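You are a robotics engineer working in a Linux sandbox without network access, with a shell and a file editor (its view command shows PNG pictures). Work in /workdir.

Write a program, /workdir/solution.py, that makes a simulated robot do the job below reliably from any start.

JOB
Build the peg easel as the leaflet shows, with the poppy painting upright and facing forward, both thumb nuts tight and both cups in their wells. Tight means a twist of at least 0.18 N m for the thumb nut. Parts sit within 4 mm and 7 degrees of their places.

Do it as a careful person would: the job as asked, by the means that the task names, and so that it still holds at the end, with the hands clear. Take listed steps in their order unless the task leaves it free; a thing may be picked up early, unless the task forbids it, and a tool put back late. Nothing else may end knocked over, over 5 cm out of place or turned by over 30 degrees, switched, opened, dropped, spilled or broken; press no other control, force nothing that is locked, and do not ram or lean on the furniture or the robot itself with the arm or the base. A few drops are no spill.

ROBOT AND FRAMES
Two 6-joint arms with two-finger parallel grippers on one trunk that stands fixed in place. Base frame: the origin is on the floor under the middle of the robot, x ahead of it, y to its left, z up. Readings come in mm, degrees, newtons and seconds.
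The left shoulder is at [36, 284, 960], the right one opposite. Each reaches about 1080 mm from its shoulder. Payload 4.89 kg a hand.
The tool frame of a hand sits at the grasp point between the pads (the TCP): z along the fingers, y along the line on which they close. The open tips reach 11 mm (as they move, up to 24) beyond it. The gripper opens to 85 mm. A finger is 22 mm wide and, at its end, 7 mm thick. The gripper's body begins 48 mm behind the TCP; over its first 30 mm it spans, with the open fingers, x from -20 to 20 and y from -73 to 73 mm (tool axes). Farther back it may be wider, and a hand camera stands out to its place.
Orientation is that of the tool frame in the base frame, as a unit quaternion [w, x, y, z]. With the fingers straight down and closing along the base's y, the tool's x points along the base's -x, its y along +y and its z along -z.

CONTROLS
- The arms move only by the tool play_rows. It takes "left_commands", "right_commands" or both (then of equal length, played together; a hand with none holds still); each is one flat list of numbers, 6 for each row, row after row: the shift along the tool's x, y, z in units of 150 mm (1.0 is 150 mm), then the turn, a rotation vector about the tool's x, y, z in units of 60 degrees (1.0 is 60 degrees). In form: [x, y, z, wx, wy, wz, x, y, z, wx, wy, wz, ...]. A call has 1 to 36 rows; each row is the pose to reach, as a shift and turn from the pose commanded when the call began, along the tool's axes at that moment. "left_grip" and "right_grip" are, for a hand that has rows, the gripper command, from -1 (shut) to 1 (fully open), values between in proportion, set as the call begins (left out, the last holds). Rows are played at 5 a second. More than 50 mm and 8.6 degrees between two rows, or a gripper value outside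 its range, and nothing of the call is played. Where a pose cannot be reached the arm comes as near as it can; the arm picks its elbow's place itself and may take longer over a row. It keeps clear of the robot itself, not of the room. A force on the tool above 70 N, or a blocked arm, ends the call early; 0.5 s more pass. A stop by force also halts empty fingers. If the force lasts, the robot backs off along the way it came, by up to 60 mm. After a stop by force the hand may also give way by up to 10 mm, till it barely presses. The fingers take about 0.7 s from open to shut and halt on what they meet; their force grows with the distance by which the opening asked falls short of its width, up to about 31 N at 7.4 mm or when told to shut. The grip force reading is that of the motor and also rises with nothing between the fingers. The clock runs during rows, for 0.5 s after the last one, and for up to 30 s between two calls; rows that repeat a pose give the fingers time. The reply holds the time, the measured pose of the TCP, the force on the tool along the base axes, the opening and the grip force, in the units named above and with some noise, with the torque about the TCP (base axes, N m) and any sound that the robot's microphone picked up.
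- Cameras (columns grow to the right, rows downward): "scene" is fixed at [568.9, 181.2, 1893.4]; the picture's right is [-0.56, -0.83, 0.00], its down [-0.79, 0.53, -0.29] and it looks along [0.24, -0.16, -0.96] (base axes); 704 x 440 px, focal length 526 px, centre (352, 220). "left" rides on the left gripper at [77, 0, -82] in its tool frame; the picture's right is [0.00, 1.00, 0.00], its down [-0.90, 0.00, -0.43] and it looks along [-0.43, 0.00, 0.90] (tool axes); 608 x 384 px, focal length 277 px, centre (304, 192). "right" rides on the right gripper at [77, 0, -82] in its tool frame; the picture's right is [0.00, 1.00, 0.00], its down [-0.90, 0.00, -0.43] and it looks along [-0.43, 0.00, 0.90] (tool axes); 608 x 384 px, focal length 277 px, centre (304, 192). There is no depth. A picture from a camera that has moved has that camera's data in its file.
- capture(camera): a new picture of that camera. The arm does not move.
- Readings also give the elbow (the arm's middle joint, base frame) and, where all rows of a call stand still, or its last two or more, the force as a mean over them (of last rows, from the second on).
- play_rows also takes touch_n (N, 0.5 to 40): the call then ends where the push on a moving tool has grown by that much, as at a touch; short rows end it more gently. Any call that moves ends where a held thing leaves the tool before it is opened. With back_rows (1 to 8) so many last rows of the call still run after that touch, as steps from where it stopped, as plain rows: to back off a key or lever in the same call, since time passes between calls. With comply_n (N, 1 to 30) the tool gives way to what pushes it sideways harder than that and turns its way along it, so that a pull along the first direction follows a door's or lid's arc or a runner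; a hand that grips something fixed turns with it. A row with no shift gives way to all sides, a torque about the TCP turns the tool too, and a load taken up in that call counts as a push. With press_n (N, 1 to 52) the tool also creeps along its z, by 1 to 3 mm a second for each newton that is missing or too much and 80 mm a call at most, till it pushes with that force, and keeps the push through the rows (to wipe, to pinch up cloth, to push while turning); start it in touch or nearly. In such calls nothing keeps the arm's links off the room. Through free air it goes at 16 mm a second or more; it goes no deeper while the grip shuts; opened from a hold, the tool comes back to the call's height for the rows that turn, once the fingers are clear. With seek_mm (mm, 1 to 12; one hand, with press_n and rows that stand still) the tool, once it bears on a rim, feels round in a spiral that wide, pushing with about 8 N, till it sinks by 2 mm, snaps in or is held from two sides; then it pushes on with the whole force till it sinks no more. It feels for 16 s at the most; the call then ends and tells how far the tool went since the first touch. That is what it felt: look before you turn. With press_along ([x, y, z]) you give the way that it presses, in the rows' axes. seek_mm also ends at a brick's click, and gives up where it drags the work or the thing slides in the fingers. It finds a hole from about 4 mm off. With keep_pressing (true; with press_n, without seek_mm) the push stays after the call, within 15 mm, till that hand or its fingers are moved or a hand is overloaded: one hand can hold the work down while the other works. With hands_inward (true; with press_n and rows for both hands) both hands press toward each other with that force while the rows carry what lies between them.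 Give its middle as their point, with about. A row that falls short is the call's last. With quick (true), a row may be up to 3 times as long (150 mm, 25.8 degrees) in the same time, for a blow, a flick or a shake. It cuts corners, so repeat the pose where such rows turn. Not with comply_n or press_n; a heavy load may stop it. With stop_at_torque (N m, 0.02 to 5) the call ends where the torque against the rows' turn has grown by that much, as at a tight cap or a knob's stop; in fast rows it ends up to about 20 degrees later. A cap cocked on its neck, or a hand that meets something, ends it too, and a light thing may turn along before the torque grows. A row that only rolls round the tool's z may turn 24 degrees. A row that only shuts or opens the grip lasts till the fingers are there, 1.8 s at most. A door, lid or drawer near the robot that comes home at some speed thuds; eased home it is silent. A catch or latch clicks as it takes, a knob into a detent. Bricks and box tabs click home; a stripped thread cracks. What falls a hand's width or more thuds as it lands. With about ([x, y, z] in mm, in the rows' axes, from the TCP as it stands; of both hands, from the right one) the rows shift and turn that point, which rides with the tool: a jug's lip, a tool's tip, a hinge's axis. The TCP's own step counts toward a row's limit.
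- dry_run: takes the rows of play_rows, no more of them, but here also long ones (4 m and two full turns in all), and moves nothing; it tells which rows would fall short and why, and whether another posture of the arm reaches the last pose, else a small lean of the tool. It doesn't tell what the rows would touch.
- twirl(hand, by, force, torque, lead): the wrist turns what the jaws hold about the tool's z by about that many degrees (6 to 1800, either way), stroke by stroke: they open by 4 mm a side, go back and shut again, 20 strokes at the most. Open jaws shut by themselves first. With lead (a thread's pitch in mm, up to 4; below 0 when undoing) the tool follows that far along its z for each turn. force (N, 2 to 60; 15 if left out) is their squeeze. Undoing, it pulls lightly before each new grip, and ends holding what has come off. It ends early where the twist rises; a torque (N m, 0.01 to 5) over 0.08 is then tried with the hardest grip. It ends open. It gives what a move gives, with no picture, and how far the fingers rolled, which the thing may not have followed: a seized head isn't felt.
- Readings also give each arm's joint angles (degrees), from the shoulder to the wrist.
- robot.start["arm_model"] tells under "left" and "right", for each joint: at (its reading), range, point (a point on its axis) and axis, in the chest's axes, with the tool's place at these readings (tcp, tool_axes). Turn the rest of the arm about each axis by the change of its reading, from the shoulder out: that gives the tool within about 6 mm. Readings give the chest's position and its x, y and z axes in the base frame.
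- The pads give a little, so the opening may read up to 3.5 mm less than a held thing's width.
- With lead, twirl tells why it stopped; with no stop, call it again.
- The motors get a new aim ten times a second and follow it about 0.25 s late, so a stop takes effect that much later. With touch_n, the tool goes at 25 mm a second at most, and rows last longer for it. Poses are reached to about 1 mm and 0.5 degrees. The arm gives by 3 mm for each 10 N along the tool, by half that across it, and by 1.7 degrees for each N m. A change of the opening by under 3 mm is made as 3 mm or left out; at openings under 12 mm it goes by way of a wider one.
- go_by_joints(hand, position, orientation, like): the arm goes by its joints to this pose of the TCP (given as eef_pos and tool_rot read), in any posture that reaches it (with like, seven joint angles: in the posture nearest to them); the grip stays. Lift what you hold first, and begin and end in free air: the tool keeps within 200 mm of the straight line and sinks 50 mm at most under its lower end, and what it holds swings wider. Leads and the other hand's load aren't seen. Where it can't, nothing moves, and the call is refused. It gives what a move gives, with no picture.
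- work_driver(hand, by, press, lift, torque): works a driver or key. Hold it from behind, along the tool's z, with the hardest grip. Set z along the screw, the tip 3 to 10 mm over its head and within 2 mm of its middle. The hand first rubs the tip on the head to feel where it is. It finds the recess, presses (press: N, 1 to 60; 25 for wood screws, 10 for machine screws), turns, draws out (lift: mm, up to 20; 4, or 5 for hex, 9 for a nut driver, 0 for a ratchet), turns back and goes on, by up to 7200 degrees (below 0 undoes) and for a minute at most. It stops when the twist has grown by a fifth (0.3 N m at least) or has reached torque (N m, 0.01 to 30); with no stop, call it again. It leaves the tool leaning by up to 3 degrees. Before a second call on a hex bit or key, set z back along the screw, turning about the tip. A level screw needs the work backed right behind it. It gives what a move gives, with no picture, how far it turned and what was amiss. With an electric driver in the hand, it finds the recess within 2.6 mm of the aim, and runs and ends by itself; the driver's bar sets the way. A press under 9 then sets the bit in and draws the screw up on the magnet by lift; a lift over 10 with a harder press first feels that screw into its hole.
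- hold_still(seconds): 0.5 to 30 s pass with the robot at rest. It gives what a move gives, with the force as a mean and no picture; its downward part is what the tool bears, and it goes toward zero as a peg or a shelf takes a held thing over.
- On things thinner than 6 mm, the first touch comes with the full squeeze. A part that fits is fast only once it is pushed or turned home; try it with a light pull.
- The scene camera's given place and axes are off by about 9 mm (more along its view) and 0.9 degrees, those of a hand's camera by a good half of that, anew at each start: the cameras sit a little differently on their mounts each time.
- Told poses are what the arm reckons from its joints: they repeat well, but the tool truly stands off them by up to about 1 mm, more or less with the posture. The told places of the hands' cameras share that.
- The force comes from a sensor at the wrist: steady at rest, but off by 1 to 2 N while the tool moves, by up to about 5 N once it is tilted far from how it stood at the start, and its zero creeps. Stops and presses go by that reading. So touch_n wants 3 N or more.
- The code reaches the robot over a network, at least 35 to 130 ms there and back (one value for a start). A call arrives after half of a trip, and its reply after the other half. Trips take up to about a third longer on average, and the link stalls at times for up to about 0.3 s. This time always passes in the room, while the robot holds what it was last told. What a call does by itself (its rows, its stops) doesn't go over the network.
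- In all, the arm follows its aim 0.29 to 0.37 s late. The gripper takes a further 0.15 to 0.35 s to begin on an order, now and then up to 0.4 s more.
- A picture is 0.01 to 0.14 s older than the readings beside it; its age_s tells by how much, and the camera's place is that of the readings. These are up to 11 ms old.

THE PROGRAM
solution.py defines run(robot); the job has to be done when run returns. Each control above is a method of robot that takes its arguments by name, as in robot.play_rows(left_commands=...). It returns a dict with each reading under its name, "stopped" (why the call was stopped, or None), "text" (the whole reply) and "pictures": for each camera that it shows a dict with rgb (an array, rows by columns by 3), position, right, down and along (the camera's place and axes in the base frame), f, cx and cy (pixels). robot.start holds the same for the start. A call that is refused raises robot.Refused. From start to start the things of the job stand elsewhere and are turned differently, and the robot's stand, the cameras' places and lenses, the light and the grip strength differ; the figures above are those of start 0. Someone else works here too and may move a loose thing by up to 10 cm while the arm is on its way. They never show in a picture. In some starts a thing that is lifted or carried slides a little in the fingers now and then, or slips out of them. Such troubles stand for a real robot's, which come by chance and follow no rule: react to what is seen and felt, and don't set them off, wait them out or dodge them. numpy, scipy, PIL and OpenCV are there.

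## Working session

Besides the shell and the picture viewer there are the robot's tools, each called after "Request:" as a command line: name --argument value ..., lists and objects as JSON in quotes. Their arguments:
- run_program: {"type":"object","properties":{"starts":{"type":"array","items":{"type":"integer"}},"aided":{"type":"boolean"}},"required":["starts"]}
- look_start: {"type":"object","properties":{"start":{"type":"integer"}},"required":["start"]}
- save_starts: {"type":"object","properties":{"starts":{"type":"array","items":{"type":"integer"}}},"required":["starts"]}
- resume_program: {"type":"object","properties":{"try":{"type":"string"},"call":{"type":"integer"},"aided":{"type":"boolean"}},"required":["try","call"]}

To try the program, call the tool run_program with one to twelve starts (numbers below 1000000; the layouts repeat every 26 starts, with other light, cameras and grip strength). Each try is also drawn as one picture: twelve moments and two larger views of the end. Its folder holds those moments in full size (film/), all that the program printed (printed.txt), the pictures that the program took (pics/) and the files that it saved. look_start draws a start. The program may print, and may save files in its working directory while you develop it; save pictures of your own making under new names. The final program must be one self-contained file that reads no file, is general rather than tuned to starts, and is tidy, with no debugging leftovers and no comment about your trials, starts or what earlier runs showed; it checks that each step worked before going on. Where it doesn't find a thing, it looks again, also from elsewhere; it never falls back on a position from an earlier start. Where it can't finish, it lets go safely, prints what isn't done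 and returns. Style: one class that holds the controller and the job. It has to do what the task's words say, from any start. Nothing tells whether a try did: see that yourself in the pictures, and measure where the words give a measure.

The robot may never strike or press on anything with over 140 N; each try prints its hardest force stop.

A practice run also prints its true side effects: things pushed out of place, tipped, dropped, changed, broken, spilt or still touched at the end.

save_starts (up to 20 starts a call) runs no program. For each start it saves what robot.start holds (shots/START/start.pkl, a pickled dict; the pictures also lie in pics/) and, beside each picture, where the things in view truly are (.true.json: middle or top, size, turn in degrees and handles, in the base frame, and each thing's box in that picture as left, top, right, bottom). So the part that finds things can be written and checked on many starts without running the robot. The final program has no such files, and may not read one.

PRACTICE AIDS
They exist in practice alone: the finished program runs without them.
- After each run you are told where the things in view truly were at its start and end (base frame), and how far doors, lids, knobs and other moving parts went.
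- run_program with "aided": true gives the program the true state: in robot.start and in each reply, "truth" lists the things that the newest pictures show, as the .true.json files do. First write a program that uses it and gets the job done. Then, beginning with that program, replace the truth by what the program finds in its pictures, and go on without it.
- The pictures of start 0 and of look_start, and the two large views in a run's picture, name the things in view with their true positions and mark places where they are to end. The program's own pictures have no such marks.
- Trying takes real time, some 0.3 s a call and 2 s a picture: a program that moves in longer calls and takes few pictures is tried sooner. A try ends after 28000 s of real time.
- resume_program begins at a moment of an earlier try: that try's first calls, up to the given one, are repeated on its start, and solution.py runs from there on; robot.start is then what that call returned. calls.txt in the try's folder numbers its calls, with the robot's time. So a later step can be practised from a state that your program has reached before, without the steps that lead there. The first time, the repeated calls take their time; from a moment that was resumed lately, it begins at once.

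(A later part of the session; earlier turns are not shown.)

```bash
cd /workdir; cat src/40_find.py src/50_look.py
```

```text
    # ------------------------------------------------------------ finding things

    def new_thing(self, model, pose):
        return Record(model=model, pose=pose, grip=None, seat=None)

    def all_of(self, model):
        return [thing for thing in self.things if thing.model is model]

    def middle(self, thing):
        return carry(self.where(thing), thing.model.middle)

    def from_above(self, picture, name, grid, height):
        """A layer of a picture as seen from straight above at this height, and how well it is seen."""
        lens = self.lens(picture)
        points = np.dstack([*grid, np.full(grid[0].shape, height)])
        pixels, depth = project(picture, lens, points)
        size = np.array(picture.rgb.shape[1::-1])
        u, v = np.int32(np.clip(pixels, 0, size - 1)).transpose(2, 0, 1)
        known = (depth > 30) & ((pixels > 2) & (pixels < size - 3)).all(-1) & (self.layer(picture, "fingers")[v, u] == 0)
        weight = known * np.clip((lens[2, 3] - height) / length(points - lens[:3, 3]) - 0.45, 0, 0.4)
        return sample(cv2.GaussianBlur(self.layer(picture, name), (0, 0), 0.8), pixels), np.float32(weight)

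    def grid(self, window, cell):
        (x0, y0), (x1, y1) = window
        return np.meshgrid(np.arange(x0, x1, cell), np.arange(y0, y1, cell), indexing="ij")

    def slopes_from_above(self, pictures, colour, grid, height):
        """The mean direction of the edges at a height; doubled angles for colours of no fixed contrast."""
        total, weights = 0, 0.15
        for picture in pictures:
            image, weight = self.from_above(picture, colour, grid, height)
            slope = np.gradient(cv2.GaussianBlur(image, (0, 0), 0.7))
            slope = slope[0] + 1j * slope[1]
            if colour == "metal":
                slope = np.gradient(slope)
                slope = 4 * (1j * slope[1] + slope[0]) * -1
                slope = slope * (cv2.Laplacian(cv2.GaussianBlur(image, (0, 0), 1.0), cv2.CV_32F) < 0)
            slope /= np.abs(slope) + 10
            total = total + {"metal": slope, "canvas": slope ** 2}.get(colour, -slope) * weight
            weights = weights + weight
        return np.complex64(total / weights)

    def outline_guesses(self, model, rest, pictures, window, count):
        """Poses at which a model's outline from above suits the pictures."""
        cell = 2.0 if model.round else 3.0
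        pad = int(model.radius / cell) + 3
        grid = self.grid(np.array(window) + [[-pad * cell], [pad * cell]], cell)
        points, _, out, kinds = outline(model, carry(inverse(rest), [0, 0, 9000]), 1e5)
        points, out = carry(rest, points), unit(out @ rest[:3, :3].T * [1, 1, 0])
        keep = (kinds > 0) & (length(out) > 0.5) & (points[:, 2] > 3)
        keep &= (kinds == 2) | (np.arange(len(kinds)) % 3 == 0) | model.round
        if model is CUP and (kinds == 2).any():
            keep = kinds == 2
        spots, normals = (a[keep, 0] + 1j * a[keep, 1] for a in (points, out))
        floor = self.table.height + (0 if model is BASE or model is BOARD else 4)
        levels = floor + 8 * np.round(points[keep, 2] / 8 + 0.01)
        slopes = {level: self.slopes_from_above(pictures, model.colour, grid, level) for level in set(levels)}
        rows, columns = np.array(grid[0].shape) - 2 * pad
        power = 2 if model.colour in ("metal", "canvas") else 1
        found = []
        for yaw in range(0, 360, 3 if not model.round else 360 if abs(rest[2, 2]) > 0.99 else 15):
            rotation = np.exp(1j * np.radians(yaw))
            score = np.zeros((rows, columns), np.complex64)
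            for spot, normal, level in zip(spots * rotation / cell, (normals * rotation) ** -power, levels):
                i, j = round(spot.real) + pad, round(spot.imag) + pad
                score += slopes[level][i:i + rows, j:j + columns] * np.complex64(normal)
            score = np.ascontiguousarray(score.real)
            cells = np.argwhere(score >= cv2.dilate(score, np.ones((7, 7), np.uint8)))
            for i, j in cells[np.argsort(-score[tuple(cells.T)])[:4 * count]]:
                found.append((score[i, j], grid[0][i + pad, j + pad], grid[1][i + pad, j + pad], yaw))
        chosen = []
        for _, x, y, yaw in sorted(found, reverse=True)[:60 * count]:
            pose = shift(x, y, floor) @ turn("z", yaw) @ rest
            same = [c for c in chosen if length(carry(c, model.middle) - carry(pose, model.middle)) < 15]
            if len(chosen) < count and len(same) < 3 and all(apart(pose, c)[1] > 50 for c in same):
                if not self.crowded(self.new_thing(model, pose)):
                    chosen.append(pose)
        return chosen

    def rays(self, pictures, thing):
        """For each picture, its eye, points around a thing and how much of the thing's colour shows there."""
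        model = thing.model
        disc = np.indices((27, 27, 1)).reshape(3, -1).T / 13 - [1, 1, 0]
        disc = disc[length(disc) <= 1] * (model.radius + 5)
        rays = []
        for picture in pictures:
            lens, middle = self.lens(picture), carry(self.pose_in(picture, thing), model.middle)
            points = carry(frame(middle, middle - lens[:3, 3], lens[:3, 1]), disc)
            points = points[self.in_sight(picture, points, thing, border=1)]
            if len(points) > 40 and length(middle - lens[:3, 3]) < 460:
                tints = sample(self.layer(picture, model.colour), project(picture, lens, points[None])[0])[0]
                rays.append((picture, lens[:3, 3], points, np.clip(tints, 0, 1)))
        return rays

    def overlap(self, rays, thing):
        """How well a thing's silhouettes and its colour cover each other, from 0 to 1."""
        eyes, ends, tints = [np.zeros((0, 3))], [np.zeros((0, 3))], [[]]
        for picture, eye, points, tint in rays:
            back = inverse(self.pose_in(picture, thing))
            eyes.append(np.tile(carry(back, eye), (len(points), 1)))
            ends.append(carry(back, 2 * points - eye))
            tints.append(tint)
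        eyes, ends, tints = (np.concatenate(part) for part in (eyes, ends, tints))
        covered = np.any([hidden(ends, eyes, place, half + 0.5, True) for place, half in thing.model.rods], axis=0)
        return (covered * tints).sum() / (np.maximum(covered, tints).sum() + 10)

    def spot_guesses(self, model, pictures, window, count):
        """Poses at which a small coloured part covers spots of its colour."""
        grid, votes = self.grid(window, 3.0), []
        heights = self.table.height + np.array([12, 33])
        for height in heights:
            views = [self.from_above(picture, model.colour, grid, height) for picture in pictures]
            vote = sum(image * weight for image, weight in views) / (0.2 + sum(weight for _, weight in views))
            votes.append(cv2.GaussianBlur(vote, (0, 0), 1.8))
        score = np.max(votes, axis=0)
        cells = np.argwhere((score >= cv2.dilate(score, np.ones((15, 15), np.uint8))) & (score > 0.06))
        axes = [turn("z", a) @ turn("y", b) for b, step in ((0, 360), (180, 360), (90, 20), (45, 30), (135, 45))
                for a in range(0, 360, step)]
        heart = np.average([place[:3, 3] for place, _ in model.rods], 0, [h[0] ** 1.3 * h[2] for _, h in model.rods])
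        poses = []
        for i, j in cells[np.argsort(-score[tuple(cells.T)])[:count]]:
            centre = np.array([grid[0][i, j], grid[1][i, j], heights[np.argmax([vote[i, j] for vote in votes])]])
            for _ in range(3):
                lines = [(tint @ points / tint.sum(), eye, tint.sum()) for _, eye, points, tint
                         in self.rays(pictures, self.new_thing(model, shift(*centre - model.middle))) if tint.sum() > 5]
                across = [weight * (np.eye(3) - np.outer(*[unit(spot - eye)] * 2)) for spot, eye, weight in lines]
                centre = centre + np.linalg.solve(sum(across) + np.eye(3), sum(
                    (a @ (line[0] - centre) for a, line in zip(across, lines)), np.zeros(3)))
            rays = self.rays(pictures, self.new_thing(model, shift(*centre - model.middle)))
            tries = [self.new_thing(model, shift(*centre) @ axis @ shift(*-heart)) for axis in axes]
            for thing in sorted(tries, key=lambda t: -self.overlap(rays, t))[:4]:
                best = self.overlap(rays, thing)
                for size in np.linspace(1, 0.2, 60 if best > 0.3 else 0):
                    step = twist(self.random.normal(size=6) * size * [1.5, 1.5, 1.5, 8, 8, 0])
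                    other = self.new_thing(model, thing.pose @ shift(*model.middle) @ step @ shift(*-model.middle))
                    share = self.overlap(rays, other)
                    if share > best:
                        best, thing = share, other
                if best > 0.3:
                    poses.append(thing.pose)
        return poses

    def crowded(self, thing):
        """Whether a thing would lie inside another one."""
        points = carry(thing.pose, 0.8 * thing.model.cloud + 0.2 * thing.model.middle)
        others = [t for t in self.things if t is not thing and (t.model is BOARD) == (thing.model is BOARD)]
        if any(t.model is thing.model and length(self.middle(t) - self.middle(thing)) < 13 for t in others):
            return True
        depth = np.min([distances(points, self.where(t) @ place, half, is_rod)
                        for t in others for place, half, is_rod in t.model.solids] + [np.ones(len(points))], axis=0)
        return (depth < 0).mean() > 0.3 or depth.min() < -6

    def colours_at(self, pictures, thing, points):
        """The colours of those points of a thing that the pictures show."""
        colours = [np.zeros((0, 3))]
        for picture in pictures:
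            pose, lens = self.pose_in(picture, thing), self.lens(picture)
            world = carry(pose, points)
            seen = self.in_sight(picture, world, thing)
            seen &= ~np.any([hidden(points, carry(inverse(pose), lens[:3, 3]), *s) for s in thing.model.solids], axis=0)
            if seen.any():
                colours.append(sample(self.layer(picture, "colours"), project(picture, lens, world[None, seen])[0])[0])
        return np.vstack(colours)

    def likeness(self, pictures, thing):
        """How well the pictures bear out a thing's pose, from 0 to 1, by its edges and its colours."""
        model = thing.model
        share = self.agreement(pictures, thing)[0]
        if model is PAINTING:
            front, back = (self.colours_at(pictures, thing, np.array(list(product(range(-75, 76, 15), [y], (22, 32)))))
                           @ [0, 1, -1.35] > 0 for y in (-8, 8))
            return share * (0.5 + front.sum() + (~back).sum()) / (1 + len(front) + len(back))
        if model is CUP:
            r, g, b = self.colours_at(pictures, thing, ring(10, 8)[0] + 30 * UP).T + 4
            return share * min(((r < 1.3 * b).sum() + 0.5) / (0.6 * len(r) + 1), 1)
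        if model.round:
            return 0.4 * share + 0.6 * self.overlap(self.rays(pictures, thing), thing)
        return share

    def settle(self, pictures, thing, rough=False):
        """Fits the pose of a thing that rests somewhere, and tells its likeness."""
        lean = 20 if thing.model.round else 0.05 if thing.model is BASE or thing.model is BOARD else 3
        rise = 0.5 if thing.model is BASE or thing.model is BOARD else 4
        self.fit(pictures, [self.freedom(thing, [6, 6, rise, lean, lean, max(lean, 4)])],
                 (5, 4, 3, 2, 1.5) if rough else (3, 2, 1.5), slack=5 if rough else 0)
        return self.likeness(pictures, thing)

    def unstick(self, pictures, thing, likeness):
        """Fits a thing that just falls short again from poses nearby, as it may have caught on the wrong edges."""
        tries, start = [(likeness, 0, thing.pose)], thing.pose
        for hop in ring(5, 6)[0] if 0.7 * thing.model.enough < likeness < thing.model.enough + 0.05 else ():
            thing.pose = shift(*hop) @ start
            tries.append((self.settle(pictures, thing), len(tries), thing.pose))
        likeness, _, thing.pose = max(tries)
        return likeness

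    def search(self, model, pictures, window, rests, count=5):
        """Candidates for things of a model, with their likeness, the best first."""
        tinted = model.colour in ("red", "brass")
        if tinted:
            poses = self.spot_guesses(model, pictures, window, count)
        else:
            poses = [pose for rest in rests for pose in self.outline_guesses(model, rest, pictures, window, count)]
        things = [self.new_thing(model, pose) for pose in poses]
        found = sorted(((self.settle(pictures, thing, rough=not tinted), thing) for thing in things), key=lambda f: -f[0])
        found[:3] = [(self.unstick(pictures, thing, likeness), thing) for likeness, thing in found[:3]]
        lowest = [carry(thing.pose, model.cloud)[:, 2].min() - self.table.height for _, thing in found]
        return sorted((f for f, low in zip(found, lowest) if low > -4), key=lambda f: -f[0])

    # ------------------------------------------------------------ looking

    def survey(self, jitter):
        """Pictures of the whole table from both hands."""
        views = [(800, 440, 330, -10, 8), (840, 280, 300, -80, 5), (830, 40, 320, -70, -12),
                 (810, 60, 320, 0, 0), (820, 90, 290, 100, 8), (800, 300, 320, 70, 12)]
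        pictures = []
        for side, sign in SIDES.items():
            if self.held[side]:
                continue
            self.park_other(side)
            for view in views:
                x, y, distance, yaw, pitch = view + jitter * self.random.normal(size=5) * [30, 40, 15, 15, 5]
                pose = turn("z", yaw * sign) @ turn("y", pitch) @ DOWN
                pose = shift(*[x, y * sign, self.table.height] - carry(pose @ LENS, [0, -36, distance + 10])) @ pose
                if self.route(side, pose) is not None:
                    self.travel(side, pose, gap=85)
                    pictures.append(self.capture(side))
        return pictures

    def calibrate(self, pictures, things, reaches, slack=0):
        """Fits how the cameras sit on the hands together with the poses of things."""
        unknowns = [self.unknown(self.mount, side, [5, 5, 6, 0.6, 0.6, 0.6]) for side in SIDES]
        for thing in things:
            flat = thing.model is BASE or thing.model is BOARD
            unknowns.append(self.freedom(thing, [10, 10, 0.05, 0.05, 0.05, 5] if flat else [3, 3, 2, 2, 2, 2]))
        self.fit(pictures, unknowns, reaches, slack)

    def take_stock(self):
        """Finds the table's edge and every part, looking again from other places for what is missing."""
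        window, pictures = ((600, -560), (1060, 600)), []
        for attempt in range(3):
            pictures += self.survey(jitter=attempt > 0)
            for pose in self.outline_guesses(BASE, BASE.rests[0], pictures, window, 3) if not self.base else ():
                base, self.mount = self.new_thing(BASE, pose), {side: EYE for side in SIDES}
                self.calibrate(pictures, [base], (4, 4, 3, 2, 1.5, 1.5), slack=14)
                if self.likeness(pictures, base) > BASE.enough:
                    self.base, self.things = base, [base]
                    break
            for model, count in STOCK if self.base else ():
                if len(self.all_of(model)) < count:
                    rests = model.rests if attempt or model is CUP else model.rests[:1]
                    for likeness, thing in self.search(model, pictures, window, rests, 3 + 2 * count):
                        if likeness > model.enough and len(self.all_of(model)) < count and not self.crowded(thing):
                            self.things.append(thing)
            missing = [model.name for model, count in STOCK if len(self.all_of(model)) < count]
            if not missing:
                break
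        else:
            raise Setback("not found: " + ", ".join(missing))
        self.calibrate(pictures, [t for t in self.things if t.model.colour in ("wood", "board")], (2, 1.5))
        self.things.append(self.new_thing(RACK, self.all_of(PAINTING)[0].pose))
        boards = np.mean([board.pose[0, 3] for board in self.all_of(BOARD)])
        grid = self.grid(((boards - 290, -500), (boards - 165, 500)), 2.0)
        edges = self.slopes_from_above(pictures, "canvas", grid, self.table.height).real.mean(1)
        self.table.near, self.table.far = grid[0][np.argmax(edges), 0], boards + 170

    def vantage(self, side, points, distance, slants, taken=(), without=None, coming=()):
        """A tool pose within easy reach that shows the points well, from another side than the eyes taken.

        It keeps clear of the poses that the other tool is coming to.
        """
        centre, other = points.mean(0), np.vstack([self.other_arm(side, pose) for pose in [None, *coming]])
        balls = self.body(OTHER[side], self.aim[OTHER[side]], self.gap(OTHER[side]))
        things = [(t.model, self.where(t)) for t in self.things if t is not without]
        rolls = np.array([turn("z", roll) for roll in range(0, 360, 30)])
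        poses, costs = [], []
        for slant, azimuth in product({*slants, min(slants) - 15}, range(0, 360, 20)):
            ray = shift(*centre) @ turn("z", azimuth) @ turn("y", 180 - slant)
            alike = sum(max(0, 1 - angle(-ray[:3, 2], before - centre) / 60) for before in taken)
            for scale in (1, 1.25, 1.6):
                hid = 1 - self.unblocked(carry(ray, [0, 0, -scale * distance]), points, balls, things).mean()
                poses += list(ray @ rolls @ shift(0, 0.12 * scale * distance, -scale * distance) @ inverse(LENS))
                costs += [5 * hid + 4 * alike + 3 * (scale - 1) + 0.7 * (slant not in slants)] * len(rolls)
        joints, spare = self.solve_joints(side, poses)
        effort = length((joints - self.solve_joints(side, self.aim[side])[0]) * [1, 1, 0.6, 0.6, 0.6, 0.3])
        order = [k for k in np.argsort(costs + effort / 100) if spare[k] > 10]
        clear = (poses[k] for k in order if self.free_room(side, poses[k], other, 85) > 14)
        return next((pose for pose in islice(clear, 6) if self.route(side, pose) is not None), None)

    def look_at(self, side, points, distance, count, slants=(20, 35), without=None):
        """Up to count pictures of the points from different sides."""
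        pictures = []
        for _ in range(count):
            taken = [picture.told[:3, 3] for picture in pictures]
            pose = self.vantage(side, points, distance, slants, taken, without)
            if pose is None:
                self.park_other(side)
                pose = self.vantage(side, points, distance, slants, taken, without)
            if pose is not None:
                self.travel(side, pose, gap=85)
                pictures.append(self.capture(side))
        return pictures

    def loose(self):
        return [t for t in self.things if t.seat is None and t.model.grasps
                and not any(t is held for held in self.held.values())]

    def is_gone(self, pictures, thing):
        """Whether the pictures show a thing's place well, and the thing is not there."""
        shown = sum(self.in_sight(p, carry(thing.pose, thing.model.cloud), thing).mean() for p in pictures
                    if length(p.told[:3, 3] - self.middle(thing)) < 380)
        if shown < 1.3 or self.likeness(pictures, thing) > 0.8 * thing.model.enough:
            return False
        before = thing.pose
        if self.settle(pictures, thing, rough=True) > thing.model.enough:
            return False
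        thing.pose = before
        return True

    def lose(self, thing):
        """Books a thing as fallen to the table, to be looked for."""
        thing.pose, thing.seat = shift(*self.middle(thing)[:2], self.table.height) @ thing.model.rests[0], None
        self.lost.append(thing)

    def free_hand(self, thing):
        """The empty hand that is nearest to a thing."""
        return max((side for side in SIDES if not self.held[side]), key=lambda s: SIDES[s] * (self.middle(thing)[1] - 1))

    def find_again(self, thing):
        """Looks for a thing that is not where it was: first around that place, then all over the table."""
        model, centre = thing.model, np.r_[self.middle(thing)[:2], self.table.height + 10]
        family = self.family(thing)
        side = self.free_hand(thing)
        around = centre + np.vstack([ring(70, 8)[0], ring(130, 8)[0]])
        pictures = []
        for reach in (150, 1000, 1000):
            if reach < 1000:
                pictures += self.look_at(side, around, 330 if len(family) == 1 else 470, 3, (10, 25), thing)
            else:
                pictures += self.survey(jitter=len(pictures) > 3)
            window = np.clip([centre[:2] - reach, centre[:2] + reach], [self.table.near, -620], [self.table.far + 90, 620])
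            everything, self.things = self.things, [t for t in self.things if not any(t is f for f in family)]
            found = [t for likeness, t in self.search(model, pictures, window, model.rests)
                     if likeness > model.enough and not self.crowded(t)]
            self.things = everything
            if found:
                thing.pose = found[0].pose
                return
        raise Setback(f"the {model.name} cannot be found")

    def inspect(self, thing, side):
        """Measures a loose thing from close by, and follows up whatever is seen to have been moved."""
        model = thing.model
        for _ in range(3):
            pictures = self.look_at(side, carry(thing.pose, model.cloud[::3]), 165 + 0.7 * model.radius,
                                    3 if model.round else 2, without=thing)
            others = [t for t in self.loose() if t is not thing and self.is_gone(pictures, t)]
            best = self.unstick(pictures, thing, self.settle(pictures, thing, rough=True))
            if model.round and best < 0.8:
                window = self.middle(thing)[:2] + [[-30, -30], [30, 30]]
                everything, self.things = self.things, [t for t in self.things if t is not thing]
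                for likeness, other in self.search(model, pictures, window, model.rests, 2):
                    if likeness > best and not self.crowded(other):
                        best, thing.pose = likeness, other.pose
                self.things = everything
            for other in others + [thing] * int(best < model.enough):
                self.find_again(other)
            if best >= model.enough and not others:
                return pictures
        raise Setback(f"the {model.name} cannot be made out")
```

```bash
cd /workdir; cat src/60_plan.py src/70_hand.py
```

```text
    # ------------------------------------------------------------ choosing grasps

    def strain(self, side, poses, gap, without=(), brush=0.0):
        """The cost of the tool passing through poses: low with room and reach to spare, infinite without.

        After setbacks the costs are shaken, so that another way gets its turn.
        """
        joints, spare = self.solve_joints(side, poses)
        if spare.min() < 3 or np.abs(np.diff(joints, axis=0)).max() > 60:
            return np.inf
        least = 40.0
        for pose in poses:
            balls = self.body(side, pose, gap)
            balls[:, 3] += 4 * (balls[:, 3] > 12)
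            least = min(least, self.room(balls, without, ground=6) + brush)
            if least < 1.2:
                return np.inf
        roll = np.abs(joints[:, 5]).max()
        return 8 / least + 20 / (spare.min() + 5) + roll / 400 + max(roll - 155, 0) / 8 + self.doubt * self.random.random()

    def pick_options(self, side, thing, pose):
        """For each grasp that can take the thing at pose: its cost, the thing's pose as a twin, and the opening."""
        options, family = {}, self.family(thing)
        for index, grasp in enumerate(thing.model.grasps):
            tools = [(pose @ twin, pose @ twin @ grasp.pose) for twin in thing.model.twins]
            tools = [pair for pair in tools if pair[1][2, 2] < -0.5 and abs(pair[1][2, 1]) < 0.8]
            for place, tool in tools:
                path = [tool, tool @ shift(z=-20), tool @ shift(z=-60), shift(z=40) @ tool]
                for margin, brush, extra in ((14, 0, 0), (7, 0, 1), (6, 2.5, 6)):
                    cost = extra + 2 * (1 + tool[2, 2]) + 2 * abs(tool[2, 1]) + grasp.cost
                    if cost < options.get(index, [np.inf])[0]:
                        cost += self.strain(side, path, grasp.width + margin, family[:1], brush)
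                        if cost < options.get(index, [np.inf])[0]:
                            options[index] = (cost, place, grasp.width + margin)
        return options

    def seat_of(self, task, twin, height=0.0):
        """A part's pose on the base, height mm short of its seat, as the uprights that take it really stand."""
        pose = shift(*-height * task.way) @ task.seat @ twin
        hosts = [t for t in self.all_of(UPRIGHT) if t.seat is not None and np.sign(t.seat[0, 3]) in task.hosts]
        if not hosts:
            return pose
        top = UPRIGHT.cloud[UPRIGHT.cloud[:, 2] > 170]
        meant, real = (np.vstack([carry(getattr(t, key), top) for t in hosts]) for key in ("meant", "seat"))
        rotation = Rotation.align_vectors(real - real.mean(0), meant - meant.mean(0))[0]
        return shift(*real.mean(0)) @ spin(rotation.as_rotvec(degrees=True)) @ shift(*-meant.mean(0)) @ pose

    def approach(self, task, twin, grip, height):
        """The tool pose that holds a part height mm short of its seat."""
        return self.base.pose @ self.seat_of(task, twin, height) @ inverse(grip)

    def stop_short(self, task, grip, width):
        """How far from its seat a part comes to a stop: a nut at its thread, a peg where the fingertips would touch."""
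        if task.model is not PEG:
            return THREAD_LENGTH * (task.model is NUT)
        corners = carry(inverse(grip), [[x, 0, tip(width)] for x in (-11, 11)])
        return max(0.0, 2 - corners[:, 2].min())

    def seat_option(self, side, thing, task, grip, width):
        """The cost of mounting a part that is held with this grip, and the twin of its seat that is easiest."""
        short = self.stop_short(task, grip, width)
        heights = np.linspace(short * (task.model is PEG), task.entry + 25, 3 + int(task.entry / 40))
        best = (np.inf, None)
        if short > 13 or task.model is NUT and angle(grip[:3, 2], -UP) > 8:
            return best
        for twin in task.model.twins:
            path = [self.approach(task, twin, grip, height) for height in heights]
            if path[0][2, 2] < 0.1:
                cost = self.strain(side, [path[0] @ shift(z=-45)] + path, width + 10, [thing])
                best = min(best, (cost, twin), key=lambda option: option[0])
        return best

    def seat_costs(self, thing, task):
        return {side: [self.seat_option(side, thing, task, inverse(grasp.pose), grasp.width)[0]
                       for grasp in thing.model.grasps] for side in SIDES}

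    def choose(self, thing, pose, follow_costs):
        """The cheapest way to take a thing at pose, given what each grasp costs afterwards; None if there is none."""
        plans = [Record(cost=cost + follow_costs[side][index], side=side, grasp=thing.model.grasps[index], pose=place,
                        opening=opening)
                 for side in SIDES if min(follow_costs[side]) < np.inf
                 for index, (cost, place, opening) in self.pick_options(side, thing, pose).items()]
        return min((plan for plan in plans if plan.cost < np.inf), key=lambda plan: plan.cost, default=None)

    def free_places(self, thing, rest, toward):
        """Poses in which a thing would rest clear of everything else; roomy ones with y near toward come first."""
        model, places, boards = thing.model, [], self.all_of(BOARD)
        window = (self.table.near + 50, -495), (self.table.near + 300, 500)
        for (x, y), yaw in product(np.dstack(self.grid(window, 45)).reshape(-1, 2),
                                   range(0, 360, 360 if model.round and abs(rest[2, 2]) > 0.99 else 45)):
            pose = shift(x, y, self.table.height) @ turn("z", yaw) @ rest
            points = carry(pose, model.cloud[::2])
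            over = np.min([np.max(np.abs(carry(inverse(b.pose), points)[:, :2]) - [150, 130], axis=1) for b in boards], 0)
            if points[:, 0].min() > self.table.near + 25 and (over.min() > 6 or over.max() < -12):
                lift = BOARD_THICKNESS * (over.max() < 0)
                room = self.room_among(dots(points + lift * UP), [thing] + boards, 40)
                if room > 12:
                    remote = abs(x - self.table.near - 110) + 0.6 * abs(y - toward)
                    places.append((remote / 10 - room, len(places), shift(z=lift) @ pose))
        return [place[2] for place in sorted(places)]

    def choose_detour(self, thing, seat_costs):
        """A way to take a thing and a place to lay it that lead on to a grasp that can mount it; None if there is none."""
        model = thing.model
        now = {side: self.pick_options(side, thing, thing.pose) for side in SIDES}
        useful = {(side, k) for side in SIDES for k, cost in enumerate(seat_costs[side]) if cost < np.inf}
        stops = [Record(place=place, options=None) for rest in model.lays for toward in (thing.pose[1, 3], 0)
                 for place in self.free_places(thing, rest, toward)[:24]]
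        for _ in range(3 * any(now.values())):
            further = set()
            for stop in stops:
                stop.options = stop.options or {side: self.pick_options(side, thing, stop.place) for side in SIDES}
                grasps = {(side, k) for side in SIDES for k in stop.options[side]}
                if grasps & useful:
                    further |= grasps
                    shared = [(now[side][k][0] + stop.options[side][k][0], side, k) for side, k in grasps if k in now[side]]
                    if shared:
                        cost, side, k = min(shared)
                        return Record(cost=cost, side=side, grasp=model.grasps[k], pose=now[side][k][1],
                                      opening=now[side][k][2], place=stop.options[side][k][1])
            useful |= further
        return None

    def choose_carry(self, goal):
        """A hand, a grasp and a low way by which the base gets to goal; None if there is none."""
        base, plans = self.base, []
        family = self.family(base)
        points = carry(inverse(base.pose), self.cloud(base))
        rotation = untwist(inverse(base.pose) @ goal)[5]
        ways = []
        for yaw in (rotation, rotation - 360 * np.sign(rotation))[:1 + (abs(rotation) > 150)]:
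            for lift, early in product((14, 28, 48), (1, 0.5, 2)):
                steps = np.linspace(0, 1, 6 + int(abs(yaw) / 8))
                way = [shift(*(goal - base.pose)[:3, 3] * t ** early + lift * UP) @ base.pose @ turn("z", yaw * t)
                       for t in steps]
                if min(self.room(dots(carry(pose, points)), family) for pose in way) > 6:
                    ways.append(way + [goal])
                    break
        for side, way in product(SIDES, ways):
            for index, (cost, _, opening) in self.pick_options(side, base, base.pose).items():
                grasp = BASE.grasps[index]
                path = [pose @ grasp.pose for pose in way] + [goal @ grasp.pose @ shift(z=-60)]
                start, base.pose = base.pose, goal
                cost += self.strain(side, path[-3:], opening, family[:1])
                base.pose = start
                cost += self.strain(side, path, opening, family)
                plans.append(Record(cost=cost, side=side, grasp=grasp, pose=base.pose, opening=opening, way=way))
        return min((plan for plan in plans if plan.cost < np.inf), key=lambda plan: plan.cost, default=None)

    # ------------------------------------------------------------ taking and setting down

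    def still_holds(self, side):
        thing = self.held[side]
        return bool(thing) and max(thing.width - 6, 1) < self.gap(side) < thing.width + 4

    def check_hold(self, side):
        if not self.still_holds(side):
            raise Setback(f"the {self.held[side].model.name} has left the fingers")

    def shows_depth(self, thing, pictures):
        """Whether the pictures tell how far a held thing is from its hand's camera; a cup mirrors too much for that."""
        return len(pictures) > 1 and thing.model is not CUP

    def grip_freedom(self, thing, pictures):
        free = self.shows_depth(thing, pictures) or not thing.model.round
        return self.freedom(thing, [3, 0.4, 2 if free else 0.15, 0.7, 5 if free else 1.5, 0.7], SIGHT)

    def fit_grip(self, side, pictures):
        """Fits how a thing sits in the fingers; the hand's own picture is the first."""
        thing = self.held[side]
        start, tries, deep = thing.grip, [], self.shows_depth(thing, pictures)
        trials = [(depth, 0) for depth in (0, 3, -3, 6, -6)] if deep else [(0, 0), (0, 8)]
        for attempt in range(len(trials) + 12):
            if attempt < len(trials):
                slide, slack = shift(z=trials[attempt][0]), trials[attempt][1]
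            elif max(tries)[0] < thing.model.enough:
                slide = twist(self.random.normal(size=6) * [4, 0, 3 * deep, 0, 8, 0])
            else:
                break
            thing.grip = SIGHT @ slide @ inverse(SIGHT) @ start
            self.fit(pictures, [self.grip_freedom(thing, pictures)], (5, 3, 2, 1.5), slack)
            tries.append((self.likeness(pictures, thing), attempt, thing.grip))
        likeness, _, thing.grip = max(tries)
        thing.pose = self.aim[side] @ thing.grip
        return likeness

    def measure_grip(self, side):
        self.check_hold(side)
        return self.fit_grip(side, [self.capture(side)])

    def grasp(self, thing, plan, pictures):
        """Closes the fingers on a loose thing, after a last look that it is still there."""
        side, grasp = plan.side, plan.grasp
        thing.pose = plan.pose
        if self.arm_room(side, [plan.pose @ grasp.pose]) < 90:
            self.park_other(side)
        self.travel(side, plan.pose @ grasp.pose @ shift(z=-60), gap=plan.opening)
        picture = self.capture(side)
        self.settle(pictures + [picture], thing)
        if self.likeness([picture], thing) < 0.6 * thing.model.enough:
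            raise Setback(f"the {thing.model.name} is no longer where it was")
        tool = self.where(thing) @ grasp.pose
        self.line(side, tool @ shift(z=-26))
        if self.line(side, tool, step=5, touch_n=6) and apart(self.tool(side), tool)[0] > 2.5:
            self.line(side, tool @ shift(z=-60))
            raise Setback(f"the fingers met something on their way to the {thing.model.name}")
        self.set_gap(side, 0)
        thing.grip, thing.width, self.held[side] = inverse(grasp.pose), grasp.width, thing
        if not self.still_holds(side):
            self.draw_back(side, plan.opening)
            raise Setback(f"the fingers missed the {thing.model.name}")
        thing.pose, thing.seat = self.aim[side] @ thing.grip, None

    def take(self, thing, plan, pictures):
        self.grasp(thing, plan, pictures)
        self.line(plan.side, shift(z=40) @ self.aim[plan.side], step=12)
        self.measure_grip(plan.side)

    def draw_back(self, side, opening):
        """Opens the fingers and draws them back."""
        self.held[side] = None
        if self.gap(side) < opening - 3:
            self.play(side, [self.aim[side]] * 5, min(opening, 85))
        if apart(self.tool(side), self.aim[side])[0] > 1.5:
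            self.aim[side] = self.tool(side)
        for back in (50, 30):
            if self.solve_joints(side, self.aim[side] @ shift(z=-back))[1] > 0:
                self.line(side, self.aim[side] @ shift(z=-back), step=12)
                break

    def set_down(self, side, place):
        """Lowers what a hand holds onto place till it touches, and lets go."""
        thing = self.held[side]
        self.line(side, shift(z=6) @ place @ inverse(thing.grip), step=12)
        self.line(side, shift(z=-3) @ place @ inverse(thing.grip), step=2, touch_n=4)
        self.draw_back(side, thing.width + 12)
        thing.pose = place

    def move_base(self, goal):
        """Lifts the base a little and carries it to goal."""
        base = self.base
        for _ in range(5):
            pictures = self.inspect(base, self.free_hand(base))
            distance, turned = apart(base.pose, goal)
            if distance < 10 and turned < 4:
                return
            plan = self.choose_carry(goal)
            if plan is None:
                raise Setback("the base cannot be carried to its place")
            self.park_other(plan.side)
            self.grasp(base, plan, pictures)
            for pose in plan.way[:1]:
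                self.line(plan.side, pose @ plan.grasp.pose, step=8)
            if self.play(plan.side, [pose @ plan.grasp.pose for pose in plan.way[1:-1]]):
                raise Setback("the base was stopped on its way")
            self.set_down(plan.side, goal)
        raise Setback("the base does not stay at its place")

    def lay_down(self, side, place):
        thing = self.held[side]
        self.travel(side, shift(z=40) @ place @ inverse(thing.grip))
        self.measure_grip(side)
        self.set_down(side, place)

    def put_away(self, side):
        """Lays what a hand holds at a free place: as it lies best, or else as it hangs."""
        thing = self.held[side]
        model = thing.model
        for rest in (model.rests[0], resting(DOWN @ thing.grip, model.cloud, model.middle)):
            places = self.free_places(thing, rest, thing.pose[1, 3])[:100]
            for place, twin in product(places, model.twins[::3] if model.round else model.twins):
                tool = place @ twin @ inverse(thing.grip)
                path = [tool, tool @ shift(z=-50), shift(z=40) @ tool]
                if tool[2, 2] < -0.5 and self.strain(side, path, thing.width + 12, [thing]) < np.inf:
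                    return self.lay_down(side, place @ twin)
        raise Setback(f"there is no place to lay the {model.name}")

    def fetch(self, task):
        """Takes a part for task in a grasp that can mount it, laying it down anew first if need be; gives the hand."""
        for _ in range(6):
            things = [t for t in self.loose() if t.model is task.model]
            costs = self.seat_costs(things[0], task)
            plans = [self.choose(t, t.pose, costs) for t in things]
            thing, plan = min(zip(things, plans), key=lambda pair: pair[1].cost if pair[1] else np.inf)
            pictures = self.inspect(thing, plan.side if plan else self.free_hand(thing))
            costs = self.seat_costs(thing, task)
            plan = self.choose(thing, thing.pose, costs)
            if plan:
                self.take(thing, plan, pictures)
                return plan.side
            plan = self.choose_detour(thing, costs)
            if plan is None:
                raise Setback(f"no grasp can take the {thing.model.name}")
            self.take(thing, plan, pictures)
            self.lay_down(plan.side, plan.place)
        raise Setback(f"the {task.model.name} cannot be brought into a fit grasp")
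```

```bash
cd /workdir; cat src/75_mount.py src/77_nut.py
```

```text
    # ------------------------------------------------------------ mounting

    def fit_easel(self, pictures, part=None):
        """Fits the base, its uprights and a held or just mounted part to pictures; the first one sets the frame."""
        base = self.base
        base.pose = frame(np.r_[base.pose[:2, 3], self.table.height], UP, base.pose[:3, 1] * [1, 1, 0])
        unknowns = [self.freedom(base, [3, 3, 0.7, 0.2, 0.2, 1.5])]
        for picture in pictures:
            picture.error = EYE
        unknowns += [self.unknown(vars(p), "error", [1.2, 1.2, 1.2, 0.15, 0.15, 0.15]) for p in pictures[1:]]
        for upright in self.all_of(UPRIGHT):
            if upright.seat is not None and upright is not part:
                upright.seat = upright.meant
                unknowns.append(self.freedom(upright, [0.1, 0.1, 0.4, 0.3, 0.4, 0.3],
                                             upright.seat @ shift(z=SOCKET_DEPTH / 2)))
        if part:
            unknowns.append(self.grip_freedom(part, pictures) if part.seat is None else self.freedom(part, [1, 1, 3, 1, 1, 1]))
        self.fit(pictures, unknowns, (5, 3, 2, 1.5, 1.2))

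    def check_easel(self, pictures):
        share, points = self.agreement(pictures, self.base)
        if points > 40 and share < 0.55:
            raise Setback("the easel is not where it was")

    def observe(self, side, earlier=(), afresh=True):
        """Looks with both hands at the easel and at the part in the hand of side."""
        self.check_hold(side)
        thing = self.held[side]
        pictures = [self.capture(side), self.capture(OTHER[side])]
        if self.in_sight(pictures[1], self.cloud(thing), thing).mean() < 0.05:
            pictures.pop()
        pictures += earlier
        if afresh:
            self.fit_easel(pictures)
            if self.agreement(pictures, self.base)[0] < 0.55:
                self.fit(pictures, [self.freedom(self.base, [8, 8, 0.1, 0.1, 0.1, 4])], (4, 3, 2), slack=14)
            self.fit_grip(side, pictures[:1] if thing.model is CUP else pictures)
        self.fit_easel(pictures, thing)
        self.check_easel(pictures)
        return pictures

    def watch(self, side, task, earlier=()):
        """Brings the free hand's camera to where it sees a held part meet its place; tells whether it could."""
        thing, other = self.held[side], OTHER[side]
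        height = min(task.tight + 4, self.height_left(side, task))
        coming = [self.approach(task, task.twin, thing.grip, h) for h in (height, max(height - 25, 0))]
        points = np.vstack([carry(coming[0] @ thing.grip, ring(15, 8)[0] + mouth - depth * UP)
                            for mouth in task.mouths for depth in task.depths])
        eyes = [carry(self.aim[side], LENS[:3, 3])] + [picture.told[:3, 3] for picture in earlier]
        thing.pose = coming[0] @ thing.grip
        pose = self.vantage(other, points, 160 + 30 * len(task.mouths), task.slants, eyes, coming=coming)
        thing.pose = self.aim[side] @ thing.grip
        if pose is not None:
            self.travel(other, pose, gap=85)
        return pose is not None

    def way(self, task):
        return self.base.pose[:3, :3] @ task.way

    def offsets(self, task, pose):
        """How far a part at pose is from its seat along its way, and how its mouths stand off that way."""
        off = carry(pose, task.mouths) - carry(self.base.pose @ self.seat_of(task, task.twin), task.mouths)
        heights = -off @ self.way(task)
        return heights.mean(), off + np.outer(heights, self.way(task))

    def height_left(self, side, task):
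        return self.offsets(task, self.aim[side] @ self.held[side].grip)[0]

    def run_up(self, side, task, height):
        """The joints lag a little behind their aims, so a part always arrives the way that it is to go on."""
        poses = [self.approach(task, task.twin, self.held[side].grip, height + h) for h in (8, 8, 6, 4, 2, 0)]
        self.line(side, poses[0], step=10)
        self.play(side, poses)

    def align(self, side, task):
        """Lines a held part up just short of where it fits tightly, by what the cameras show of both."""
        thing = self.held[side]
        self.watch(side, task)
        earlier = self.observe(side)[1:]
        for attempt in range(1, 6):
            self.run_up(side, task, task.tight + 4)
            if attempt == 1 and not self.watch(side, task, earlier):
                earlier = []
            self.observe(side, earlier, afresh=attempt == 1)
            misses = self.offsets(task, thing.pose)[1]
            miss = max(length(misses.mean(0)), 0.5 * length(misses).max())
            turned = apart(self.base.pose @ self.seat_of(task, task.twin), thing.pose)[1]
            if miss < task.play + 0.1 * attempt and turned < 0.7 + 0.1 * attempt:
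                break

    def advance(self, side, task, height, force, step=3):
        """Moves a held part on along its way till it is height mm short of its seat or meets this force."""
        thing, free = self.held[side], self.force(side)
        aside = self.offsets(task, self.aim[side] @ thing.grip)[1].mean(0)
        goal = shift(*aside) @ self.approach(task, task.twin, thing.grip, height)
        if not self.line(side, goal, step=step, touch_n=force):
            self.ease(side, free)
        self.check_hold(side)

    def press(self, side, task, force, **options):
        along, free = self.aim[side][:3, :3].T @ self.way(task), self.force(side)
        self.play(side, [self.aim[side]] * 4, press_n=force, press_along=along.tolist(), **options)
        self.ease(side, free)
        self.check_hold(side)

    def withdraw(self, side, task):
        """Draws a held part off the easel, the way it came."""
        height, misses = self.offsets(task, self.aim[side] @ self.held[side].grip)
        if height < task.entry + 12 and length(misses).max() < 30:
            self.line(side, shift(*self.way(task) * (height - task.entry - 14)) @ self.aim[side], step=6)

    def dab(self, side, task):
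        """Tries a small part on its place with light touches, ever farther round its aim; tells whether it went in."""
        thing = self.held[side]
        bottom = self.stop_short(task, thing.grip, thing.width) - 3
        across = frame(np.zeros(3), self.way(task), [0, 1, 0])
        for k in range(20):
            aside = shift(*carry(across @ turn("z", 137.5 * k), [0.45 * np.sqrt(k), 0, 0]))
            self.play(side, [aside @ self.approach(task, task.twin, thing.grip, task.tight + h) for h in (8, 8, 5, 3)])
            self.line(side, aside @ self.approach(task, task.twin, thing.grip, bottom), step=1.5, touch_n=4)
            self.check_hold(side)
            if self.height_left(side, task) < task.tight - 4:
                return True
        return False

    def enter(self, side, task, feel):
        """Gets a lined-up part past its mouth, pressing it on or feeling round if it catches; tells whether it is in."""
        if task.model is NUT or task.model is CUP:
            return self.dab(side, task)
        inside = task.tight - 3.5
        self.advance(side, task, inside - 3, 5, step=1.5)
        self.observe(side)
        if self.height_left(side, task) > inside and task.model is not PEG:
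            self.press(side, task, 8, **({"seek_mm": 3} if feel else {}))
            self.observe(side)
        return self.height_left(side, task) < inside

    def slide_home(self, side, task):
        """Moves a part that is past its mouth on to its seat."""
        thing = self.held[side]
        short = self.stop_short(task, thing.grip, thing.width)
        for attempt in range(4 * (self.height_left(side, task) > short + 1.5)):
            if task.model is PEG:
                self.advance(side, task, short or -1, 4)
                self.observe(side)
            else:
                self.advance(side, task, short - 3, 6 + 5 * attempt)
            if self.height_left(side, task) < short + 2:
                return
            if task.model is not PEG:
                self.press(side, task, 9 + 4 * attempt, comply_n=2)
                self.observe(side)
                if self.height_left(side, task) < short + 2:
                    return

    def release(self, side, task, height):
        """Books the part in a hand as mounted, height mm short of its seat."""
        thing, self.held[side] = self.held[side], None
        thing.meant, thing.seat = task.seat @ task.twin, self.seat_of(task, task.twin, height)
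        task.part = thing

    def bring(self, task):
        """Fetches a part, unless a hand holds it already, and carries it to its place; gives the hand."""
        side = next((s for s in SIDES if self.held[s]), None) or self.fetch(task)
        thing = self.held[side]
        cost, twin = self.seat_option(side, thing, task, thing.grip, thing.width)
        if cost == np.inf:
            raise Setback(f"the {thing.model.name} sits badly in the fingers")
        task.twin = twin
        self.travel(side, self.approach(task, twin, thing.grip, task.entry + 20))
        self.measure_grip(side)
        return side

    def take_hold_again(self, task, pictures):
        """Grasps a part that sits on the easel but is not home; gives the hand."""
        thing, plans = task.part, []
        for side, grasp in product(SIDES, thing.model.grasps):
            grip = inverse(grasp.pose)
            cost, twin = self.seat_option(side, thing, task, grip, grasp.width)
            if cost < np.inf:
                plans.append(Record(cost=cost + grasp.cost + self.stop_short(task, grip, grasp.width), side=side, twin=twin,
                                    grasp=grasp, opening=grasp.width + 10, pose=self.where(thing) @ inverse(task.twin) @ twin))
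        if not plans:
            raise Setback(f"no grasp can reach the {thing.model.name} on the easel")
        plan = min(plans, key=lambda option: option.cost)
        thing.seat, task.twin = thing.seat @ inverse(task.twin) @ plan.twin, plan.twin
        thing.meant = task.seat @ plan.twin
        self.grasp(thing, plan, pictures)
        task.part = None
        self.watch(plan.side, task)
        self.observe(plan.side)
        return plan.side

    def push_home(self, task):
        """Taps a peg that sits in its hole the rest of the way with the shut fingers; one long push would wedge it."""
        thing = task.part
        height = self.offsets(task, self.where(thing))[0]
        grips = [inverse(pinch([0, 0, PEG_HEAD], tilt, 0)[0].pose) for tilt in (0, 15)]
        plans = [(*self.seat_option(side, thing, task, grip, 0), side, grip) for side in SIDES for grip in grips]
        cost, twin, side, grip = min(plans, key=lambda plan: plan[0])
        if cost == np.inf:
            raise Setback("no hand can reach the peg on the easel")
        before = self.approach(task, twin, grip, task.entry + 15)
        self.travel(side, before, gap=0)
        if not self.line(side, self.approach(task, twin, grip, height + 3), step=5, touch_n=4):
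            self.play(side, [self.approach(task, twin, grip, h + back)
                             for h in np.arange(height - 2, -3.5, -2) for back in (0, 0, 0, 4, 4, 4)])
        self.line(side, before, step=12)
        thing.seat = self.seat_of(task, task.twin)

    def fit_seat(self, task, pictures):
        """Fits how a part sits on the easel, trying all heights at which it may have stuck; tells its likeness."""
        thing, tries = task.part, []
        self.fit_easel(pictures, thing)
        for height in [None, 0, 4, 8, 13, task.tight, task.entry]:
            if height is not None:
                thing.seat = self.seat_of(task, task.twin, height)
                self.fit(pictures, [self.freedom(thing, [2, 2, 3, 2, 2, 2])], (4, 3, 2, 1.5), slack=5)
            tries.append((self.likeness(pictures, thing), len(tries), thing.seat))
        likeness, _, thing.seat = max(tries)
        if thing.model.round:
            thing.seat = frame(thing.seat[:3, 3], thing.seat[:3, 2], thing.meant[:3, 1])
        return likeness

    def examine(self, task):
        """Looks at a part that was left on the easel and fits how it sits; gives the pictures, or None if it is gone."""
        thing, pictures = task.part, []
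        pose, start = self.where(thing), thing.seat
        points = carry(pose, thing.model.cloud[::2])
        points = points[self.room_for_eyes(points, thing)]
        for side in sorted(SIDES, key=lambda s: -SIDES[s] * (pose[1, 3] - self.base.pose[1, 3] + 1)):
            pictures += self.look_at(side, points, 180 + 0.7 * thing.model.radius, 2, (35, 55, 70), thing)
            if pictures and self.fit_seat(task, pictures) > 0.85 * thing.model.enough:
                if self.agreement(pictures, self.base)[0] > 0.55:
                    return pictures
            thing.seat = start
        return None

    def room_for_eyes(self, points, thing):
        """Which points of a mounted part lie outside the other parts."""
        return np.min([distances(points, self.where(t) @ place, half, is_rod) for t in self.family(self.base)
                       if t is not thing for place, half, is_rod in t.model.solids], axis=0) > 0.5

    def is_home(self, task):
        thing = task.part
        height, misses = self.offsets(task, self.where(thing))
        leaning = angle(thing.seat[:3, 2], thing.meant[:3, 2])
        return -4 < height < 2.4 and length(misses).max() < 2.6 and leaning < 6 and (task.fast or task.model is not NUT)

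    def install(self, task):
        """Mounts one part and makes sure that it sits."""
        for _ in range(6):
            if task.part:
                pictures = self.examine(task)
                if pictures is None:
                    thing, task.part = task.part, None
                    self.lose(thing)
                    raise Setback(f"the {task.model.name} is not on the easel")
                if self.is_home(task):
                    return
                if task.model is PEG:
                    self.push_home(task)
                    continue
                if task.model is NUT and self.offsets(task, self.where(task.part))[0] < THREAD_LENGTH + 3:
                    self.tighten(task, pictures)
                    continue
                side = self.take_hold_again(task, pictures)
            else:
                side = self.bring(task)
            thing = self.held[side]
            for attempt in range(4):
                height, misses = self.offsets(task, thing.pose)
                if height < task.tight - 3.5 and length(misses).max() < 2.6:
                    break
                if attempt == 3:
                    raise Setback(f"the {thing.model.name} does not go in")
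                self.withdraw(side, task)
                self.align(side, task)
                if self.enter(side, task, feel=attempt > 0):
                    break
            self.slide_home(side, task)
            self.release(side, task, max(self.height_left(side, task), 0))
            self.draw_back(side, thing.width + 10)
        raise Setback(f"the {task.model.name} does not go home")

    # ------------------------------------------------------------ thumb nuts

    def wrist_roll(self, side, pose):
        """The last joint's angle at a pose, counted so that turning a nut on lowers it."""
        return SIDES[side] * self.solve_joints(side, pose)[0][5]

    def stroke(self, side, goal, gap, sink=0.0, **options):
        """Sets the fingers and rolls the wrist to the angle goal, sinking by sink mm; tells why it stopped, if it did."""
        degrees = self.wrist_roll(side, self.aim[side]) - goal
        shares = np.linspace(0, 1, 1 + int(np.ceil(abs(degrees) / 23.9)))
        rows = np.outer(shares, [0, 0, sink / 150, 0, 0, degrees / 60])
        options.update({side + "_commands": rows.ravel().tolist(), side + "_grip": gap / 42.5 - 1})
        stopped = self.call("play_rows", **options)["stopped"]
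        self.aim[side] = self.tool(side) if stopped else self.aim[side] @ shift(z=sink) @ turn("z", degrees)
        return stopped

    def ledge_pose(self):
        return self.base.pose @ self.seat_of(next(task for task in self.tasks if task.model is LEDGE), EYE)

    def choose_hands(self, task):
        """A hand that can turn a nut all the way round, and a grasp by which the other one holds the ledge meanwhile."""
        plans, rolls = [], [turn("z", roll) for roll in range(0, 360, 45)]
        for side, end, tilt in product(SIDES, (1, -1), (45, 53, 61)):
            tool = self.approach(task, EYE, inverse(NUT_GRASP), 0)
            twin = turn("z", -self.wrist_roll(side, tool))
            tool = self.approach(task, twin, inverse(NUT_GRASP), 0)
            cost = self.strain(side, [tool, tool @ shift(z=-55)], NUT_OPENING, [task.part])
            for grasp in pinch([87 * end, 0, 5], tilt * end, 54):
                path = [self.ledge_pose() @ grasp.pose @ shift(z=-back) for back in (0, 30, 60)]
                room = min(self.between(self.body(side, tool @ roll, NUT_OPENING), self.other_arm(side, pose))
                           for roll in rolls for pose in path[::2])
                if room > 15:
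                    strain = self.strain(OTHER[side], path, LEDGE_OPENING, self.all_of(LEDGE))
                    plans.append(Record(cost=cost + strain + 40 / room - tilt / 30, side=side, twin=twin, end=end, grasp=grasp))
        plan = min((plan for plan in plans if plan.cost < np.inf), key=lambda plan: plan.cost, default=None)
        if plan is None:
            raise Setback("the hands cannot reach the nut and the ledge at once")
        return plan

    def run_down(self, side, height):
        """Turns a nut that is height mm short of its seat till the twist rises twice in a row; tells whether it did."""
        stops, rolled = 0, 0.0
        while not stops and rolled < 360 * (THREAD_LENGTH + 2) / THREAD_PITCH:
            sink = min(2 * STROKE / 360 * THREAD_PITCH, height)
            stops = int(bool(self.stroke(side, -STROKE, 21, sink, stop_at_torque=0.12)))
            if not stops:
                self.stroke(side, STROKE, NUT_OPENING)
            height, rolled = height - sink, rolled + 2 * STROKE
        for _ in range(4):
            reply = self.call("twirl", hand=side, by=360, force=15, torque=NUT_TORQUE, lead=THREAD_PITCH * (height > 1))
            self.aim[side] = self.tool(side)
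            height -= reply["fingers rolled"] / 360 * THREAD_PITCH
            stops = stops + 1 if "twist" in (reply["stopped"] or "") and (reply["fingers rolled"] < 45 or not stops) else 0
            if stops == 2:
                return True
        return False

    def lift_ledge(self, side, hold, end, steps):
        """Moves the end of the ledge that a hand holds; steps give the shift toward the uprights and the lift."""
        pivot = self.ledge_pose() @ shift(95 * end, 0, 10)
        self.play(side, [pivot @ shift(0, back, lift) @ turn("y", 0.6 * lift * end) @ inverse(pivot) @ hold
                         for back, lift in steps for _ in range(3)])

    def tighten(self, task, pictures):
        """Tightens a nut that sits on its stud.

        The other hand holds the ledge, so that the light easel cannot turn along, and lifts it off the pegs, which
        work their way out under its weight while the easel is handled. At the end it walks the peg beside it back in,
        by setting the ledge on it, pushing it toward the upright and lifting it again.
        """
        plan, nut = self.choose_hands(task), task.part
        side, helper = plan.side, OTHER[plan.side]
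        height = float(np.clip(self.offsets(task, self.where(nut))[0], 0, THREAD_LENGTH))
        waiting = self.ledge_pose() @ plan.grasp.pose @ shift(z=-60)
        self.park_other(helper)
        self.travel(helper, waiting, gap=LEDGE_OPENING)
        self.travel(side, self.approach(task, plan.twin, inverse(NUT_GRASP), 55), gap=NUT_OPENING)
        if apart(self.aim[helper], waiting)[0] > 5:
            raise Setback("the arms block each other")
        latest = [self.capture(side), self.capture(helper)]
        self.fit_easel(latest + pictures, nut)
        self.check_easel(latest)
        hold = self.ledge_pose() @ plan.grasp.pose
        try:
            for hand, goal in ((helper, hold), (side, self.approach(task, plan.twin, inverse(NUT_GRASP), height))):
                self.line(hand, goal @ shift(z=-22))
                if self.line(hand, goal, step=5, touch_n=6) and apart(self.tool(hand), goal)[0] > 2.5:
                    raise Setback("the fingers met something at the easel")
            self.stroke(side, STROKE, NUT_OPENING)
            self.set_gap(helper, 0)
            if abs(self.gap(helper) - 53) > 5:
                raise Setback("the fingers missed the ledge")
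            self.lift_ledge(helper, hold, plan.end, [(0, 2)])
            task.fast = self.run_down(side, height)
            nut.seat = self.seat_of(task, task.twin)
            self.lift_ledge(helper, hold, plan.end, [(-1.5, 2), (-1.5, -0.2), (1.5, -0.2), (1.5, 2)] * 8 + [(0, 2), (0, 0)])
        finally:
            self.set_gap(side, NUT_OPENING)
            self.draw_back(helper, LEDGE_OPENING)
            self.draw_back(side, NUT_OPENING)
```

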